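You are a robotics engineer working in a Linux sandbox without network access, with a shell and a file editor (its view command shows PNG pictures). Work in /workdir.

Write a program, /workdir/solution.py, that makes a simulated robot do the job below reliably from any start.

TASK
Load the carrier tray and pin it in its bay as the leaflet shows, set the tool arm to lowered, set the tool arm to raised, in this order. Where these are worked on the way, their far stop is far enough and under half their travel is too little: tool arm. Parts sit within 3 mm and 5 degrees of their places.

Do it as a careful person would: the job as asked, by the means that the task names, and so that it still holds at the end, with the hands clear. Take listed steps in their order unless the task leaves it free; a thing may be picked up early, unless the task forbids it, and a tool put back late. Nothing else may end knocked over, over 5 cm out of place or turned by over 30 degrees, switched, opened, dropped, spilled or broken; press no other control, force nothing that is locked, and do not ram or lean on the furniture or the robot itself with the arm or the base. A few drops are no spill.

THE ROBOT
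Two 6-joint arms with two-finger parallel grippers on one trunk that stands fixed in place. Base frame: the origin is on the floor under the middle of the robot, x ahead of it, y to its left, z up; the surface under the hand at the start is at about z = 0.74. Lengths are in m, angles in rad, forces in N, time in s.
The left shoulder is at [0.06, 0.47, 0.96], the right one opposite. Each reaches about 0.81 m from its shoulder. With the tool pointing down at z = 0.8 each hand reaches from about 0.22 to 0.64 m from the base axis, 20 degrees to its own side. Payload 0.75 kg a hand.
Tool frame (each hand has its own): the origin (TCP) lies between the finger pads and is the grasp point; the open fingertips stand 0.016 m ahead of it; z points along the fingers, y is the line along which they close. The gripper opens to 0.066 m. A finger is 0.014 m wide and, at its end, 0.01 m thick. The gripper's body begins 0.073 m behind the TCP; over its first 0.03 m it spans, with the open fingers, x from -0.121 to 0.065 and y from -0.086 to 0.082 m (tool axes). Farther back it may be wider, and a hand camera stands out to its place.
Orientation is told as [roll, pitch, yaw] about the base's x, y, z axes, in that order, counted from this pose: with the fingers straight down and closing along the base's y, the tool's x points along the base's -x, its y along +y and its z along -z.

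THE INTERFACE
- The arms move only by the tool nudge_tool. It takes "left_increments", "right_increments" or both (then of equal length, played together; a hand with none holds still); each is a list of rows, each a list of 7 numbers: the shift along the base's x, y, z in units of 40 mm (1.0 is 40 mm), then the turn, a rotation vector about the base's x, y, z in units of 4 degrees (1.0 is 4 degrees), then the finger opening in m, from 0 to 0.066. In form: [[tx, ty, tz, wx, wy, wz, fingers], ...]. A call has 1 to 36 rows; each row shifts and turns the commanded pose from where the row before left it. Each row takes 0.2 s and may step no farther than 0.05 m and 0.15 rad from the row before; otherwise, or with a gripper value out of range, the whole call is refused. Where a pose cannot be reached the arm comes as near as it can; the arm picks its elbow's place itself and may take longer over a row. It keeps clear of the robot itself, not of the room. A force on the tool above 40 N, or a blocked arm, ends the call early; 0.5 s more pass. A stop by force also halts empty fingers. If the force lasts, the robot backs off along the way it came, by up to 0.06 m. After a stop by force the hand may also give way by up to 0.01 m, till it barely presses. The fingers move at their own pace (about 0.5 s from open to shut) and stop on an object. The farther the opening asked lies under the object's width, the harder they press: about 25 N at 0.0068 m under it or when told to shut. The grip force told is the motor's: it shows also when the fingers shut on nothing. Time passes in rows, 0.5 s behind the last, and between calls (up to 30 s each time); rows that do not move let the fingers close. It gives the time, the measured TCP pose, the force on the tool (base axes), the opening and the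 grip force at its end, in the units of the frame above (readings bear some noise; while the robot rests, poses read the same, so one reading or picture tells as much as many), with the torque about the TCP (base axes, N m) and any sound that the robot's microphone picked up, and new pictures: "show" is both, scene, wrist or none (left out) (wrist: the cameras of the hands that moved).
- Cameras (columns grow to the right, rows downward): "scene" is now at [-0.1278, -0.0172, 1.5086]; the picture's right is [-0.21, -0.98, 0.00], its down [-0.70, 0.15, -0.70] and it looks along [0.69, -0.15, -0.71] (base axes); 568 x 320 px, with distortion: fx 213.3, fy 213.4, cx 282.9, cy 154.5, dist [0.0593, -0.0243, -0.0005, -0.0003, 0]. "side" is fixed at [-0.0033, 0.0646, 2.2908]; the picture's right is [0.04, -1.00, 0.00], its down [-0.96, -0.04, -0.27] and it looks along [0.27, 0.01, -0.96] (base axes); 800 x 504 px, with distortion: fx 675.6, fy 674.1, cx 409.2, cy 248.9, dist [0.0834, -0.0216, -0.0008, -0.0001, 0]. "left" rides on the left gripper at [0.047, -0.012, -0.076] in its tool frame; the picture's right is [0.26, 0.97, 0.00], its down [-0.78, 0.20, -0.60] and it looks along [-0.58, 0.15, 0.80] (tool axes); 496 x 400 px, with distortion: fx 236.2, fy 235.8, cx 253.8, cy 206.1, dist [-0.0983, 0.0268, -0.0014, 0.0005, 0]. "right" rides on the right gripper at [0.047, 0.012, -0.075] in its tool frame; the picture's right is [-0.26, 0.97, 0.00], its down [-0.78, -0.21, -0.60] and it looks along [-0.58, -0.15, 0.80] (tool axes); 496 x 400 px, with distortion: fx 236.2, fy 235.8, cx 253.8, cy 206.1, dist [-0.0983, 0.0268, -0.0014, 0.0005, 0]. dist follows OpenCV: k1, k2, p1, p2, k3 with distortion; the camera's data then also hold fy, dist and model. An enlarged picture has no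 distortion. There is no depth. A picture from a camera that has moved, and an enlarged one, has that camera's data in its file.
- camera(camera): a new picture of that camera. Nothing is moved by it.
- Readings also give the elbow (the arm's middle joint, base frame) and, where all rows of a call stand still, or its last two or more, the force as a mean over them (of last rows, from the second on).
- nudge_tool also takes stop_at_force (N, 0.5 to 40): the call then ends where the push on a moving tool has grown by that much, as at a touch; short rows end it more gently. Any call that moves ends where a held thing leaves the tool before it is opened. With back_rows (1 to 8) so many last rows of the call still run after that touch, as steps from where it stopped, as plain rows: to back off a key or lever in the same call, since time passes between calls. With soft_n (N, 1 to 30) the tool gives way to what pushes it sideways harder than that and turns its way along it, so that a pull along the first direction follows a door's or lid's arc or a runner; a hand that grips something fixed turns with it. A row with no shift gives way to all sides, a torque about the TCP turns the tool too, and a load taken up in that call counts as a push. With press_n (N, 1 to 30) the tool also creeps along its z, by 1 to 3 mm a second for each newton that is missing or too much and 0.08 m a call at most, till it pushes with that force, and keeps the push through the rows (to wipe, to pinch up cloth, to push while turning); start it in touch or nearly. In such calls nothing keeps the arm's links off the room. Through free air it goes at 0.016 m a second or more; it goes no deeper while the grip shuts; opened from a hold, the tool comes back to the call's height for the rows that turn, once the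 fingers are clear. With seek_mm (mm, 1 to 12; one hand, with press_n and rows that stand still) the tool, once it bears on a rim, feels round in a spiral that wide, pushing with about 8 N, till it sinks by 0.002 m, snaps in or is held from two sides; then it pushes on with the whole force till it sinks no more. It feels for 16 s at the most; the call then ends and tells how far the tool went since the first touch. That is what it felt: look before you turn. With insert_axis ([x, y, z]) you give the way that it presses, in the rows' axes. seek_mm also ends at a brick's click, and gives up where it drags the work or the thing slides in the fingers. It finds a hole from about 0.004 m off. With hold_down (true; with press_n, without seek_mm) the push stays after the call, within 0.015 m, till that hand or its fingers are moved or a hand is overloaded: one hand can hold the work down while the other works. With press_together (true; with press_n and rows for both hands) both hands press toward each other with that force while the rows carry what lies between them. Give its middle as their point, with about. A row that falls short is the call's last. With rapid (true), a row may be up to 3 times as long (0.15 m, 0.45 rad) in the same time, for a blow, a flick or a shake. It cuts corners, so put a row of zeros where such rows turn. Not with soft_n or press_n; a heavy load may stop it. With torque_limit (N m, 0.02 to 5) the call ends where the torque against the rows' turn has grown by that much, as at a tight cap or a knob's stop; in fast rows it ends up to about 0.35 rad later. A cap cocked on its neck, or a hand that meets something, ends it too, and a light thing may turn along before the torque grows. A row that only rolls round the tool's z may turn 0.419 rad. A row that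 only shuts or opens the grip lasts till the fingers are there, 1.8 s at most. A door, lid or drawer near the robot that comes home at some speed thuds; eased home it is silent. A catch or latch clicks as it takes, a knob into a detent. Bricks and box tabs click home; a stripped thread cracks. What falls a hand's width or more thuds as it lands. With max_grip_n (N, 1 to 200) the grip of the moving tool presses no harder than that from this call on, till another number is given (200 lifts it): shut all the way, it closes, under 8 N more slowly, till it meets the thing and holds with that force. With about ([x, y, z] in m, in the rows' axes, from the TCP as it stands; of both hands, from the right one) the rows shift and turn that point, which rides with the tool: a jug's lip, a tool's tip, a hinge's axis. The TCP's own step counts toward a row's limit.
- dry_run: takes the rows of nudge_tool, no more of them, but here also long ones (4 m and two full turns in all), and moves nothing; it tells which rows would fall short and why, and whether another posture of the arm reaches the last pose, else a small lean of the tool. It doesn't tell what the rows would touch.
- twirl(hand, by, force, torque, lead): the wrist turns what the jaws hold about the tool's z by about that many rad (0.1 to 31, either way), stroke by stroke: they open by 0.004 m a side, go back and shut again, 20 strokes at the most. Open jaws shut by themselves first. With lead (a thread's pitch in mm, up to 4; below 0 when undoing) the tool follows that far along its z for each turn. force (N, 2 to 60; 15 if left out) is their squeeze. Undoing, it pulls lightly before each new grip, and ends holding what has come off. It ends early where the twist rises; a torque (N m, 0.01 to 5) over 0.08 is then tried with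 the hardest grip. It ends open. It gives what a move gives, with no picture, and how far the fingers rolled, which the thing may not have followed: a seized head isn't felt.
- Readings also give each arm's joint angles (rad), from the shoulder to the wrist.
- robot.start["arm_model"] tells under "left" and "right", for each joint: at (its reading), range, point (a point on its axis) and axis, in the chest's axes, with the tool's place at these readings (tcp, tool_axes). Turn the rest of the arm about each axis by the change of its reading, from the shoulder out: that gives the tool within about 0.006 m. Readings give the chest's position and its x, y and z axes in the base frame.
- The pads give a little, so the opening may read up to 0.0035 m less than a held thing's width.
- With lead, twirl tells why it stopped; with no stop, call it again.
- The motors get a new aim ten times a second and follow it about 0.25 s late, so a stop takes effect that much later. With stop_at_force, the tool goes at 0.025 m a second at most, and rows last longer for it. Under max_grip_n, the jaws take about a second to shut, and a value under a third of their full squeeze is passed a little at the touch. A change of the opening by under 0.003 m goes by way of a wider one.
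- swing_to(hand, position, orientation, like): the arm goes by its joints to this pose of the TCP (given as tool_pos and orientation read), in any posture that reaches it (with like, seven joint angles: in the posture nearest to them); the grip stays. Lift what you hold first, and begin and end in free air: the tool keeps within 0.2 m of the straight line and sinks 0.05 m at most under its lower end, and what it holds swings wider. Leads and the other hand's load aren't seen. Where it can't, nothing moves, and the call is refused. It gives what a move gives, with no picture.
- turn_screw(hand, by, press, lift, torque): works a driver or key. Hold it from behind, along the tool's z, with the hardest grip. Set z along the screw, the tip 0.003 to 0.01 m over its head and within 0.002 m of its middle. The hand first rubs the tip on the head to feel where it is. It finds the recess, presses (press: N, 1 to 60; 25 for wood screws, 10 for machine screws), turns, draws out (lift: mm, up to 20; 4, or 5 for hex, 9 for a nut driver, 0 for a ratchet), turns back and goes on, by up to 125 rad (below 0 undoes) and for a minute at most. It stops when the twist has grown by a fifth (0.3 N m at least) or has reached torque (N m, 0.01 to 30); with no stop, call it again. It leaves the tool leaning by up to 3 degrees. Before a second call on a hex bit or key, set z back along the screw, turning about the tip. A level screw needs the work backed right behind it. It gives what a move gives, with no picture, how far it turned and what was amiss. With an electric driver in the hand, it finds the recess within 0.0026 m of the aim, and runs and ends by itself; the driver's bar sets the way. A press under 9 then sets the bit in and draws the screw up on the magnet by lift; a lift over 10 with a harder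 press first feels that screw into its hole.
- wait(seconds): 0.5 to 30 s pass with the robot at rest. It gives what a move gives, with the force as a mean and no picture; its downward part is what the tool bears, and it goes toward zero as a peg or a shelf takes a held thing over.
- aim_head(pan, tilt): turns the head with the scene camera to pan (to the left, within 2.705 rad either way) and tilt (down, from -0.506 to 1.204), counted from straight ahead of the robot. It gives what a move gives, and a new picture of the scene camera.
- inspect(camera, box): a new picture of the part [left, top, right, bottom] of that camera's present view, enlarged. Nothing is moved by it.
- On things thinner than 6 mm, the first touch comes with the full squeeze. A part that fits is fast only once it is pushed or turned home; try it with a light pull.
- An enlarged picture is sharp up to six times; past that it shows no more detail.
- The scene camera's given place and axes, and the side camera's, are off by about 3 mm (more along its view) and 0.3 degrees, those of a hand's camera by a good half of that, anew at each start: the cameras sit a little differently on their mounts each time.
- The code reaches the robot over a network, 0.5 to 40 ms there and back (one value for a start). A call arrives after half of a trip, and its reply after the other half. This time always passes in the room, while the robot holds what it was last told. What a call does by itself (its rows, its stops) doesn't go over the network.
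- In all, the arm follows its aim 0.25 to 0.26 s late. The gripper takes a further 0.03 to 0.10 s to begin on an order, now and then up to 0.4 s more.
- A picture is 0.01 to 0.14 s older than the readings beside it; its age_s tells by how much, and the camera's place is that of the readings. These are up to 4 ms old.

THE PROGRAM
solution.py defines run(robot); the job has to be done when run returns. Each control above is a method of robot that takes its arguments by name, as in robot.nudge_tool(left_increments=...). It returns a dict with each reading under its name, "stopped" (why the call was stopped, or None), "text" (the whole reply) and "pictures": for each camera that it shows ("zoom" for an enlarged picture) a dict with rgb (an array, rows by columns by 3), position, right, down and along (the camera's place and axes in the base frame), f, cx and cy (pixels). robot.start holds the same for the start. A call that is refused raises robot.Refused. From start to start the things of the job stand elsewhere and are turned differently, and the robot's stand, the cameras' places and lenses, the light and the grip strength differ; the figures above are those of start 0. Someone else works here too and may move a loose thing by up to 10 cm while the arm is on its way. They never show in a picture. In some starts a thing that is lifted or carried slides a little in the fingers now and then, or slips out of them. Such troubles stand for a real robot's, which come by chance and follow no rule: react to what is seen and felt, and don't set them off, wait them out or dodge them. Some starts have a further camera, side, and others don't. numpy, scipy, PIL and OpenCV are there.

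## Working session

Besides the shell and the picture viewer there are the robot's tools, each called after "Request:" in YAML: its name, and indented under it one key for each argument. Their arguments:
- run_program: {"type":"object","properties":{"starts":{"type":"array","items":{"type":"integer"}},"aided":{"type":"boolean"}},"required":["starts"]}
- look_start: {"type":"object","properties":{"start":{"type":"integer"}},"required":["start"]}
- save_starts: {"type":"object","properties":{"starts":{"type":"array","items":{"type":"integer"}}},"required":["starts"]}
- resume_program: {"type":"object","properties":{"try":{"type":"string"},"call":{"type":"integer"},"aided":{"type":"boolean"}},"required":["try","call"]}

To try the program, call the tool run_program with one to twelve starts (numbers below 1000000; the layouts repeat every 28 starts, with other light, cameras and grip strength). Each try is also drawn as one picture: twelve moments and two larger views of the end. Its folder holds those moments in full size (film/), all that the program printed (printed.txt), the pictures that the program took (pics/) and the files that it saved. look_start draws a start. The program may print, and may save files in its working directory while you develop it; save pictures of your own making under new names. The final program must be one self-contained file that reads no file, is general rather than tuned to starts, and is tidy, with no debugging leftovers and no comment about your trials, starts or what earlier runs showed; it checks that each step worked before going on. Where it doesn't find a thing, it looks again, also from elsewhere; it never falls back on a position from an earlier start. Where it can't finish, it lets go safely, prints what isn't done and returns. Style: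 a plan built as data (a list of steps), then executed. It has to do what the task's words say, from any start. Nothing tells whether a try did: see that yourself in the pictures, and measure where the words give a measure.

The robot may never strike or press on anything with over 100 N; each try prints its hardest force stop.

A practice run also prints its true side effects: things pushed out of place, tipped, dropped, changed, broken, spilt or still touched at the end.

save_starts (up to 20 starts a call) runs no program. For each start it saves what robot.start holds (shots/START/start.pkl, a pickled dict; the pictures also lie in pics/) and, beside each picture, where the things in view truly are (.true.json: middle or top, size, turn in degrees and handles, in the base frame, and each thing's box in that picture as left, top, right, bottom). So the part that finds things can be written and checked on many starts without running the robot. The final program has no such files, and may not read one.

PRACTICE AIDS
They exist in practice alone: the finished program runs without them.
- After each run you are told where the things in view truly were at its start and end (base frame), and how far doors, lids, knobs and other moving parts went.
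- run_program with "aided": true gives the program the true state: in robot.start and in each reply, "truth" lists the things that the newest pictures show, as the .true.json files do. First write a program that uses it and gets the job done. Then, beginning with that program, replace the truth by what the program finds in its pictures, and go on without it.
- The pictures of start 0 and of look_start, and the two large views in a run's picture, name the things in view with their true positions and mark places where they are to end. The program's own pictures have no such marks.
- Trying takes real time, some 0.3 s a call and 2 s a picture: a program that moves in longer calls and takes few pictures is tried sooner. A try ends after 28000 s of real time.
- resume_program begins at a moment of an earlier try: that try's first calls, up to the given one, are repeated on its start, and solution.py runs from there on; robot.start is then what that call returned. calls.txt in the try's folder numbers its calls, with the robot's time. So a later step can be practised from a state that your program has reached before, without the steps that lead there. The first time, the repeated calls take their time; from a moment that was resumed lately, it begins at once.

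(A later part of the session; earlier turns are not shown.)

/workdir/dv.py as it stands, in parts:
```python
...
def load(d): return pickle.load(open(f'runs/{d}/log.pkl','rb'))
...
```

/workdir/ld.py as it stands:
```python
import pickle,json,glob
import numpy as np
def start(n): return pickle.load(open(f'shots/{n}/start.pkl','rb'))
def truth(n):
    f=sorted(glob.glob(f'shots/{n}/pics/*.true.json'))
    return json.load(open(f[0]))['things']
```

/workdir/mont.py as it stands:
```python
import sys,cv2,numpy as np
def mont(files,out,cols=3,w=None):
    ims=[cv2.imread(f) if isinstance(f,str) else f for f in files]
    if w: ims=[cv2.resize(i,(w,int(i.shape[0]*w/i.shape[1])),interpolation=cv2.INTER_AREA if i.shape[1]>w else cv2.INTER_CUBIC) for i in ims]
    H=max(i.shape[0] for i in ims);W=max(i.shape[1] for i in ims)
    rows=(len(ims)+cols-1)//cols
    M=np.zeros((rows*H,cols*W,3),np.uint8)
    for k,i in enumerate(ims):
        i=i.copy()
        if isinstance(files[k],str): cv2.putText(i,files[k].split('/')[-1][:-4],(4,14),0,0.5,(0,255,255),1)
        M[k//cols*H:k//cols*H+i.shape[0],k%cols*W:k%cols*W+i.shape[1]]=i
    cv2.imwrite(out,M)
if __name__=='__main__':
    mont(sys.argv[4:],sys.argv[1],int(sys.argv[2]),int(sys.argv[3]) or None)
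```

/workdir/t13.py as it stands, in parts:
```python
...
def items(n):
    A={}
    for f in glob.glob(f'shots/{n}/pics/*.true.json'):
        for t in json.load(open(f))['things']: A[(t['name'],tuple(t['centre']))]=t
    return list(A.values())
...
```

```bash
cd /workdir; cat src/e_room.py; cat dv.py; cat watchdog.py; cat t13.py | head -60
```

```text
# ---------------------------------------------------------------- the things, and room to move among them

BENCH = 0.74
PLATE, TRAY_TOP, SEAT = 0.010, 0.022, 0.008     # heights over the bench and over the tray's foot
BITE = 0.016                                    # from the tool's origin to its fingertips
STAND_OFF = 0.055                               # a grasp is looked at from this far back


def blocks(*spans):
    """Boxes from rows of (x0, x1, y0, y1, z0, z1) in mm, each as a frame and half its sizes."""
    return [(pose(span.mean(1)), (span[:, 1] - span[:, 0]) / 2) for span in np.reshape(spans, (-1, 3, 2)) * MM]


def placed(frame, boxes):
    return [(frame @ centre, half) for centre, half in boxes]


def solids_of(boxes):
    return [Solid(corners(-half, half)).at(centre) for centre, half in boxes]


def clearance(boxes, centres, radii):
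    """The least distance between the boxes and each set of balls."""
    frames, halves = np.array([inverse(centre) for centre, _ in boxes], np.float32), np.array([half for _, half in boxes], np.float32)
    flat, beyond = centres.reshape(-1, 3).astype(np.float32), 0
    for axis in range(3):
        beyond = beyond + np.maximum(np.abs(flat @ frames[:, axis, :3].T + frames[:, axis, 3]) - halves[:, axis], 0) ** 2
    return (np.sqrt(beyond.min(1)).reshape(centres.shape[:-1]) - radii).min(-1)


@dataclass(eq=False)
class Grasp:
    frame: np.ndarray       # the tool's pose in the thing's frame
    width: float            # the thing's width between the fingers
    opening: float
    cost: float
    fine: bool              # whether the hand's camera sees the thing well enough to fit it into a hole


def grasp_at(centre, closing, tilt, bite):
    """Fingertips so far past a point, closing along this heading; a positive tilt shows more of the side to the camera."""
    return (pose(np.array(centre) * MM) @ spin(EZ, (closing - 90) * DEG) @ pose(rotation=POINTING_DOWN)
            @ spin(EY, -tilt * DEG) @ shift(z=bite * MM - BITE))


def coil_grasps():
    for closing, tilt, bite in itertools.product((0, 90, 180, 270), (0, 15, -15, 30, -30, 45, -45, 55, -55, 65, -65, 75, -75), (9, 4, 0)):
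        flat = closing % 180 == 0
        yield Grasp(grasp_at((19.6, 0, 53.5), closing, tilt, bite), 0.0065 if flat else 0.017, 0.022 if flat else 0.034,
                    abs(tilt - 5) / 30 + (9 - bite) / 4 + 1.5 * (not flat), flat and bite == 9 and -15 <= tilt <= 30)


def pin_grasps():
    for closing, tilt, bite in itertools.product(range(0, 360, 30), (0, 15, 30, 45, -15, -30, -45), (8, 2)):
        yield Grasp(grasp_at((0, 0, 31), closing, tilt, bite), 0.02, 0.036, abs(tilt - 25) / 25 + (8 - bite) / 6, tilt >= 15)


def knob_grasps():
    for closing, tilt in itertools.product((90, 270), (0, 10, -10, 20, -20, 30, -30)):
        yield Grasp(grasp_at((0, -97, 23), closing, tilt, 9), 0.029, 0.046, abs(tilt) / 20, True)


def handle_grasps():
    for (centre, along), tilt, yaw, flip in itertools.product((((169.5, 0, 198), 90), ((140, -28.6, 198), 0)),
                                                              range(-90, 91, 15), (0, 20, -20, 40, -40), (0, np.pi)):
        frame = grasp_at(centre, along + 90, 0, 16) @ spin(EX, tilt * DEG) @ spin(EY, yaw * DEG) @ spin(EZ, flip)
        yield Grasp(frame @ shift(z=0.002), 0.0136, 0.036, abs(yaw) / 25 + (90 - abs(tilt)) / 90, True)


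@dataclass(eq=False)
class Kind:
    name: str
    shape: Shape            # for measuring
    sketch: Shape           # fewer points, for searching
    boxes: list             # what it fills; the first box is the part that is gripped
    balls: list = ()        # (x, y, z, radius) in mm: what it fills while it is carried
    grasps: list = ()
    rests: list = (np.eye(4),)      # the ways in which it can stand or lie on a level surface


def lying(height, angle):
    return shift(z=height * MM) @ spin(EX, angle * DEG)


COIL_BALLS = [(x, 0, z, 7) for x in (-18, -6, 6, 18) for z in (7, 20, 35)] + [(19.6, 0, 56, 11)]
COILS = {colour: Kind(f"{name} coil", coil_shape(colour, 2), coil_shape(ANY, 4.5),
                      blocks((16, 23, -9, 9, 36, 66), (-23, 23, -4, 4, 0, 40)), COIL_BALLS, list(coil_grasps()),
                      [np.eye(4), lying(3.8, 85), lying(3.8, -85)])
         for colour, name in ((RED, "red"), (DARK, "black"), (BLUE, "blue"))}
PIN = Kind("pin", pin_shape(1.5), pin_shape(3), blocks((-10, 10, -10, 10, 17, 41), (-4, 4, -4, 4, 0, 17)),
           [(0, 0, 5, 5), (0, 0, 24, 12), (0, 0, 34, 12)], list(pin_grasps()), [np.eye(4), lying(10, 90)])
TRAY = Kind("tray", tray_shape(3.5), tray_shape(14),
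            blocks((-9, 9, -112, -82, 9, 36), (-98, 98, -46, 46, 0, 22), (-18, 18, -160, -46, 0, 9)),
            [(x, y, 12, 12) for x in np.linspace(-88, 88, 9) for y in (-36, -12, 12, 36)]
            + [(x, y, 9, 9) for x in (-10, 10) for y in range(-152, -50, 20)], list(knob_grasps()))
HEAD = Kind("tool arm", head_shape(4), head_shape(10),
            blocks((102, 177, -36, 36, 191, 205), (-72, 102, -36, 36, 182, 203), (-68, 68, -28, 28, 166, 182), (-37, 37, -26, 26, 203, 229)),
            grasps=list(handle_grasps()))
BAY = Kind("bay", bay_shape(5), bay_shape(14),
           blocks((-119, 119, -248, 62, 0, 10), (-113, -99, -80, 58, 10, 23), (99, 113, -80, 58, 10, 23), (-113, 113, 47, 58, 10, 23),
                  (-68, 68, 62, 160, 0, 18), (-207, -158, -233, -200, 0, 16)))
TOWER = blocks((-40, 40, 85, 130, 0, 370), (-46, 46, -40, 130, 298, 370), (-72, -46, -36, 36, 298, 370), (-22, 32, -22, 30, 203, 495))
RACK = Kind("rack", rack_shape(4), rack_shape(12), blocks((-70, 70, -68, 68, 0, 21)))
LEAFLET = Kind("leaflet", leaflet_shape(8), leaflet_shape(20), blocks((-212, 212, -3, 308, -70, 3)),
               rests=[spin(EX, 60 * DEG)])
SURROUNDINGS = blocks((-75, 1500, -1500, 1500, 500, 740), (-300, 165, -600, 600, 500, 840), (-300, 60, -300, 300, 840, 1700),
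                      (-30, 150, 380, 560, 840, 1010), (-30, 150, -560, -380, 840, 1010))
BACK_OF_BENCH = blocks((-900, 900, 165, 900, 0, 600))


@dataclass(eq=False)
class Thing:
    kind: Kind
    frame: np.ndarray

    @property
    def boxes(self):
        return placed(self.frame, self.kind.boxes)

    @property
    def middle(self):
        return carry(self.frame, self.kind.shape.middle)


def carried(balls, frame):
    balls = np.array(balls, float) * MM
    return np.c_[carry(frame, balls[:, :3]), balls[:, 3]]


def efforts(arm, tools, lift, opening=None, boxes=None):
    """What it costs to grip at these tool poses, coming from behind and lifting so far; infinite where it can't be done."""
    joints = arm.solve(np.stack([tools, tools @ shift(z=-STAND_OFF / 2), tools @ shift(z=-STAND_OFF), shift(z=lift) @ tools], -3))
    room = np.minimum(joints - LOWEST, HIGHEST - joints).min(-2)
    costs = (np.maximum(1 - room / (0.3, 0.2, 0.4, 0.2, 0.35, 0.2), 0) ** 2).sum(-1) + 0.15 * np.abs(joints[..., 0, 3])
    costs[~((room > 0).all(-1) & (np.ptp(joints, axis=-2).max(-1) < 0.9))] = np.inf
    able = np.isfinite(costs)
    if boxes and able.any():
        gaps = clearance(boxes, *arm.balls(joints[able], opening)).min(-1)
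        costs[able] += np.where(gaps > 0.0012, np.maximum(0.012 - gaps, 0) / 0.005, np.inf)
    return costs


class Router:
    """Finds ways through the air for an arm with what it carries."""

    def __init__(self, arm, boxes, opening, extra=()):
        self.arm, self.boxes, self.opening, self.extra = arm, boxes, opening, extra

    def gaps(self, path):
        return clearance(self.boxes, *self.arm.balls(np.asarray(path), self.opening, self.extra))

    def cost(self, path, least):
        """A way's length, plus a charge for passing near things; infinite if it comes nearer than the least."""
        steps = np.linalg.norm(np.diff(path, axis=0) * LEVERS, axis=1)
        if not steps.max() < 0.05:
            return np.inf
        gaps = self.gaps(path)
        return np.inf if gaps.min() < least else steps @ (1 + 30 * np.maximum(1 - gaps[1:] / 0.03, 0) ** 2)

    def retreats(self, joints):
        tool = self.arm.frames(joints)[1]
        moves = [(0, 0, 0.04), (0, 0, 0.09), (0, 0, 0.16), (-0.07, 0, 0.015), (-0.08, 0, 0.08), (-0.16, 0, 0.08), (0, 0.08, 0.03),
                 (0, -0.08, 0.03), (-0.1, 0.12 * self.arm.side, 0.14), -0.06 * tool[:3, 2], -0.13 * tool[:3, 2]]
        return [joints] + [other for other in self.arm.solve(pose(np.array(moves)) @ tool) if np.abs(other - joints).max() < 1.2]

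    def by_joints(self, start, goal):
        """The cheapest way of a few legs, each straight in the joints, or None."""
        def length(a, b):
            return np.linalg.norm((b - a) * LEVERS)

        def leg(a, b):
            return np.linspace(a, b, int(length(a, b) / 0.007) + 2)

        def leg_cost(a, b):
            key = a.tobytes() + b.tobytes()
            if key not in known:
                known[key] = self.cost(leg(a, b), least)
            return known[key]

        if np.isnan([start, goal]).any():
            return None
        known, least = {}, min(0.004, self.gaps([start, goal]).min() - 0.001)
        hub = postures(self.arm.side, pose((0.27, 0.26 * self.arm.side, 0.98), POINTING_DOWN))
        hub[5] = (start[5] + goal[5]) / 2
        ways = [[start, a, *middle, b, goal] for a in self.retreats(start) for b in self.retreats(goal) for middle in ([], [hub])]
        bounds = [leg_cost(*way[:2]) + sum(map(length, way[1:-2], way[2:-1])) + leg_cost(*way[-2:]) for way in ways]
        best, lowest = None, np.inf
        for k in np.argsort(bounds)[:80]:
            if bounds[k] + 0.1 < lowest:
                cost = sum(map(leg_cost, ways[k], ways[k][1:]))
                best, lowest = (ways[k], cost) if cost < lowest else (best, lowest)
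        return best and np.vstack([leg(a, b) for a, b in zip(best, best[1:])])

    def paced(self, path, fastest):
        """Picks a posture for each row, closer together near things and near the ends."""
        run = np.r_[0, np.linalg.norm(np.diff(path, axis=0) * LEVERS, axis=1).cumsum()]
        pace = np.minimum(0.008 + 0.5 * self.gaps(path).clip(0), 0.008 + 0.5 * np.minimum(run, run[-1] - run)).clip(0, fastest)
        rows = np.r_[0, (np.diff(run) / pace[1:]).cumsum()]
        marks = np.linspace(0, rows[-1], int(rows[-1]) + 2)[1:]
        return np.array([np.interp(marks, rows, column) for column in path.T]).T
from lib import *
import pickle
from mont import mont
np.set_printoptions(precision=2,suppress=True,linewidth=200)
def load(d): return pickle.load(open(f'runs/{d}/log.pkl','rb'))
def draw(view,items,s=2,crop=None,gamma=.8,text=''):
    im=(255*(view.rgb[...,::-1]/255.)**gamma).astype(np.uint8)
    im=cv2.resize(im,None,fx=s,fy=s,interpolation=cv2.INTER_CUBIC); allp=[]
    for it in items:
        shape,frame=it[:2]; col=it[2] if len(it)>2 else (0,255,0)
        _,px,n,k=view.outline(shape,frame); px=px*s+(s-1)/2; allp.append(px)
        for p in px: cv2.circle(im,tuple(np.int32(p*16)),14,col,-1,cv2.LINE_AA,4)
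    if crop is not None and len(np.vstack(allp)):
        p=np.vstack(allp); a=np.maximum(p.min(0)-crop,0).astype(int); b=(p.max(0)+crop).astype(int); im=im[a[1]:b[1],a[0]:b[0]].copy()
    cv2.putText(im,text,(3,12),0,.45,(0,255,255),1)
    return im
def tpose(t,base=None):
    R=turn(EZ*t.get('yaw',0)*DEG); c=np.array(t['centre'])
    if t['name']=='carrier tray': return pose(c+R@[0,.057,-.018],R)
    if t['name']=='sample coil': return pose(np.r_[c[:2],t['foot_top_z'][0]],R)
    if t['name']=='index pin': return pose(np.r_[c[:2],t['foot_top_z'][0]],R)
    if t['name']=='tool arm': return pose([c[0],c[1]+.021,.74],turn(-EZ*np.pi/2))
def rough(v,shape,T,rad=60,blur=2,yaws=(0,),step=2):
    best=(-9,None); g=np.mgrid[-rad:rad+1:step,-rad:rad+1:step].reshape(2,-1).T
    for y in yaws:
      for sc in (.9,1,1.1):
        F=T@spin(EZ,y*DEG); m=carry(F,shape.middle); F=pose((m-v.frame[:3,3])*(sc-1))@F
        _,px,n,k=v.outline(shape,F,False); a=v.agreement(px,n,k,g,blur); i=a.argmax()
        if a[i]>best[0]: best=(a[i],v.swung(F,shape.middle,v.project(carry(F,shape.middle))+g[i]))
    return best
LOOSE=[.03]*3+[.2]*3
import threading as _th, os as _os, sys as _sys, faulthandler as _fh
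def _bark():
    print('WATCHDOG'); _sys.stdout.flush()
    try: _fh.dump_traceback()
    except Exception: pass
    _os._exit(3)
_t=_th.Timer(WATCH,_bark); _t.daemon=True; _t.start()
from dv import *
import ld,kin,time,glob,json
def items(n):
    A={}
    for f in glob.glob(f'shots/{n}/pics/*.true.json'):
        for t in json.load(open(f))['things']: A[(t['name'],tuple(t['centre']))]=t
    return list(A.values())
class R: pass
if __name__=='__main__':
  for n in range(40):
    r=R(); r.start=ld.start(n); out=[]
    B=tpose([t for t in items(n) if t['name']=='tool arm'][0])
    boxes=placed(B,BAY.boxes+HEAD.boxes+TOWER)
    for h in('left','right'):
        a=Arm(r,h); assert abs(a.solve(a.tool)-a.joints).max()<1e-6 and abs(a.tool-kin.read(r.start,h)).max()<.005
        g=Router(a,boxes,WIDE).gaps(np.linspace(a.joints,a.parked,50)); out.append((a.tool[:3,3],round(g[0]*1000),round(g.min()*1000)))
    print(n,out) if min(o[2] for o in out)<45 or n<4 else 0
  print(a.mount,Router(a,SURROUNDINGS,WIDE).gaps([a.parked]))
```

View /workdir/start0/pics/000_side.png

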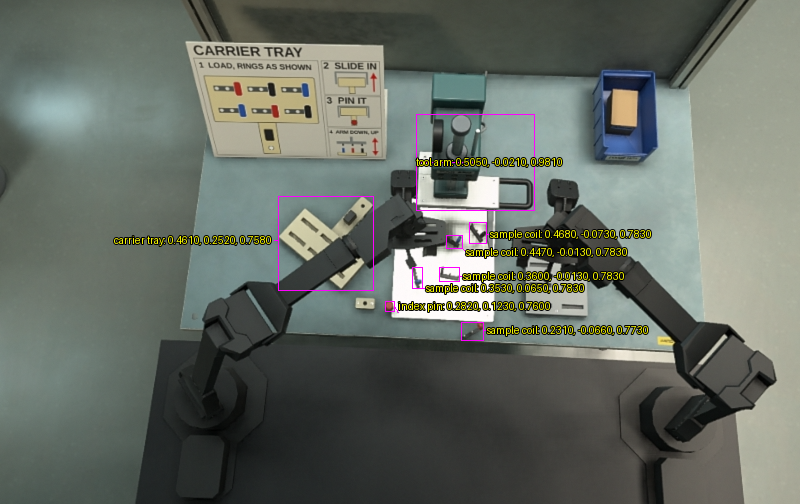

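```bash
cd /workdir; cat t10.py; ls runs/006_start0 runs/006_start0/pics; python3 -c "
from dv import *
from t13 import items
for t in items(0): print(t)
L=load('006_start0'); print(type(L), len(L)); 
print([ (k if isinstance(k,str) else type(k)) for k in L][:20])
"; cat e2.py | head -50; ls runs
```

```text
from dv import *
import time
def grid(xs,ys,step,z):
    X,Y=np.meshgrid(np.arange(*xs,step),np.arange(*ys,step)); return np.c_[X.ravel(),Y.ravel(),np.full(X.size,z)]
ims=[]
for n in (0,1,2,7,8,9):
    L=load(f'006_start{n}'); P=[e for e in L if e['kind']=='pic']; v=View(P[0]['pic']); T={t['name']:t for e in P for t in e['truth'] or []}
    if n==0: print([(e['tag'],None if e['box'] is None else np.round(e['box'])) for e in P])
    t0=time.time(); items=[]
    for name,shape,att,spots in (('tool arm',bay_shape(12),spin(EZ,(np.arange(-15,16,5)-90)*DEG),grid((.35,.75),(-.3,.3),.005,.74)),
            ('carrier tray',tray_shape(14),spin(EZ,np.arange(0,360,6)*DEG),grid((.22,.7),(-.6,.7),.007,.74)),
            ('leaflet',leaflet_shape(20),spin(EZ,(np.arange(-35,36,4)-90)*DEG)@spin(EX,61*DEG),grid((.45,.85),(-.1,.65),.006,.74))):
        F=v.search(shape,att,spots,1.0,4,.02); M=sorted([v.fit(shape,f,[.02,.02,.004,.02,.02,.1],(3,2,2)) for f in F],key=lambda m:-m.score)
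        E=inverse(tpose(T[name]))@M[0].frame if name in T and name!='leaflet' else M[0].frame
        print(n,name,[round(m.score,2) for m in M],E[:3,3]*1000,turn_of(E)/DEG,round(time.time()-t0,1)); items.append((shape,M[0].frame))
    ims.append(draw(v,items,3,crop=25))
mont(ims[:4],'pics/m.png',2,800)
runs/006_start0:
calls.txt
film
film.png
log.pkl
pics
printed.txt
solution.py

runs/006_start0/pics:
000_left.json
000_left.png
000_right.json
000_right.png
000_scene.json
000_scene.png
000_side.json
000_side.png
004_scene.json
004_scene.png
005_zoom.json
005_zoom.png
006_zoom.json
006_zoom.png
007_zoom.json
007_zoom.png
008_zoom.json
008_zoom.png
009_zoom.json
009_zoom.png
010_zoom.json
010_zoom.png
011_zoom.json
011_zoom.png
012_zoom.json
012_zoom.png
{'name': 'carrier tray', 'centre': [0.461, 0.252, 0.758], 'size': [0.196, 0.206, 0.036], 'yaw': 53.0, 'tilt': 0, 'foot_top_z': [0.74, 0.776], 'box': [272, 105, 398, 219]}
{'name': 'sample coil', 'centre': [0.231, -0.066, 0.773], 'size': [0.046, 0.017, 0.067], 'yaw': -58.0, 'tilt': 0, 'foot_top_z': [0.74, 0.807]}
{'name': 'sample coil', 'centre': [0.468, -0.073, 0.783], 'size': [0.046, 0.017, 0.067], 'yaw': -144.0, 'tilt': 0, 'foot_top_z': [0.75, 0.817], 'box': [126, 127, 140, 135]}
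{'name': 'sample coil', 'centre': [0.447, -0.013, 0.783], 'size': [0.046, 0.017, 0.067], 'yaw': -119.0, 'tilt': 0, 'foot_top_z': [0.75, 0.817], 'box': [165, 127, 192, 158]}
{'name': 'sample coil', 'centre': [0.353, 0.065, 0.783], 'size': [0.046, 0.017, 0.067], 'yaw': -164.0, 'tilt': 0, 'foot_top_z': [0.75, 0.817], 'box': [229, 77, 244, 114]}
{'name': 'sample coil', 'centre': [0.35, -0.423, 0.773], 'size': [0.046, 0.017, 0.067], 'yaw': -104.0, 'tilt': 0, 'foot_top_z': [0.74, 0.807]}
{'name': 'sample coil', 'centre': [0.36, -0.013, 0.783], 'size': [0.046, 0.017, 0.067], 'yaw': 82.0, 'tilt': 0, 'foot_top_z': [0.75, 0.817], 'box': [163, 73, 203, 102]}
{'name': 'index pin', 'centre': [0.282, 0.123, 0.76], 'size': [0.02, 0.02, 0.041], 'yaw': -147.0, 'tilt': 0, 'foot_top_z': [0.74, 0.781], 'box': [287, 46, 305, 63]}
{'name': 'tool arm', 'centre': [0.505, -0.021, 0.981], 'handles': [[0.505, -0.169, 0.938]], 'moves': 'slides', 'axis': [0.0, 0.0, -1.0], 'now': 0.0, 'shut_open': [0.0, 0.08], 'box': [23, 211, 208, 364]}
{'name': 'fourth feeler', 'centre': [0.483, 0.041, 0.913], 'moves': 'slides', 'axis': [0.0, 0.0, 1.0], 'now': -0.0, 'shut_open': [0.0, 0.007], 'box': [180, 218, 188, 223]}
<class 'list'> 11
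[<class 'dict'>, <class 'dict'>, <class 'dict'>, <class 'dict'>, <class 'dict'>, <class 'dict'>, <class 'dict'>, <class 'dict'>, <class 'dict'>, <class 'dict'>, <class 'dict'>]
import time
def run(robot):
    e=Ex(robot)
    e.move('right',P([0.22,-0.62,1.12]))
    e.move('left',P([0.22,0.62,1.12]))
    r=robot.aim_head(pan=0.0,tilt=0.9); sc=r['pictures']['scene']
    e.log.append(dict(kind='pic',cam='scene',pic=sc,r=r,truth=r.get('truth'),tag='over',box=None))
    for p in [(0.33,0.36),(0.33,0.0),(0.33,-0.36),(0.56,0.38),(0.56,0.0),(0.56,-0.38)]:
        e.zoom('scene',sc,[p[0],p[1],0.77],58,'tile')
    e.zoom('scene',sc,[0.62,0,0.96],90,'machine')
    e.zoom('scene',sc,[0.8,0.33,0.88],70,'leaflet')
    e.save()
003_start2
004_start2
005_start2
006_start0
006_start1
006_start2
006_start7
006_start8
006_start9
007_start1
007_start9
008_start13
008_start15
008_start16
008_start6
009_start16
009_start6
010_start6
011_start6
```

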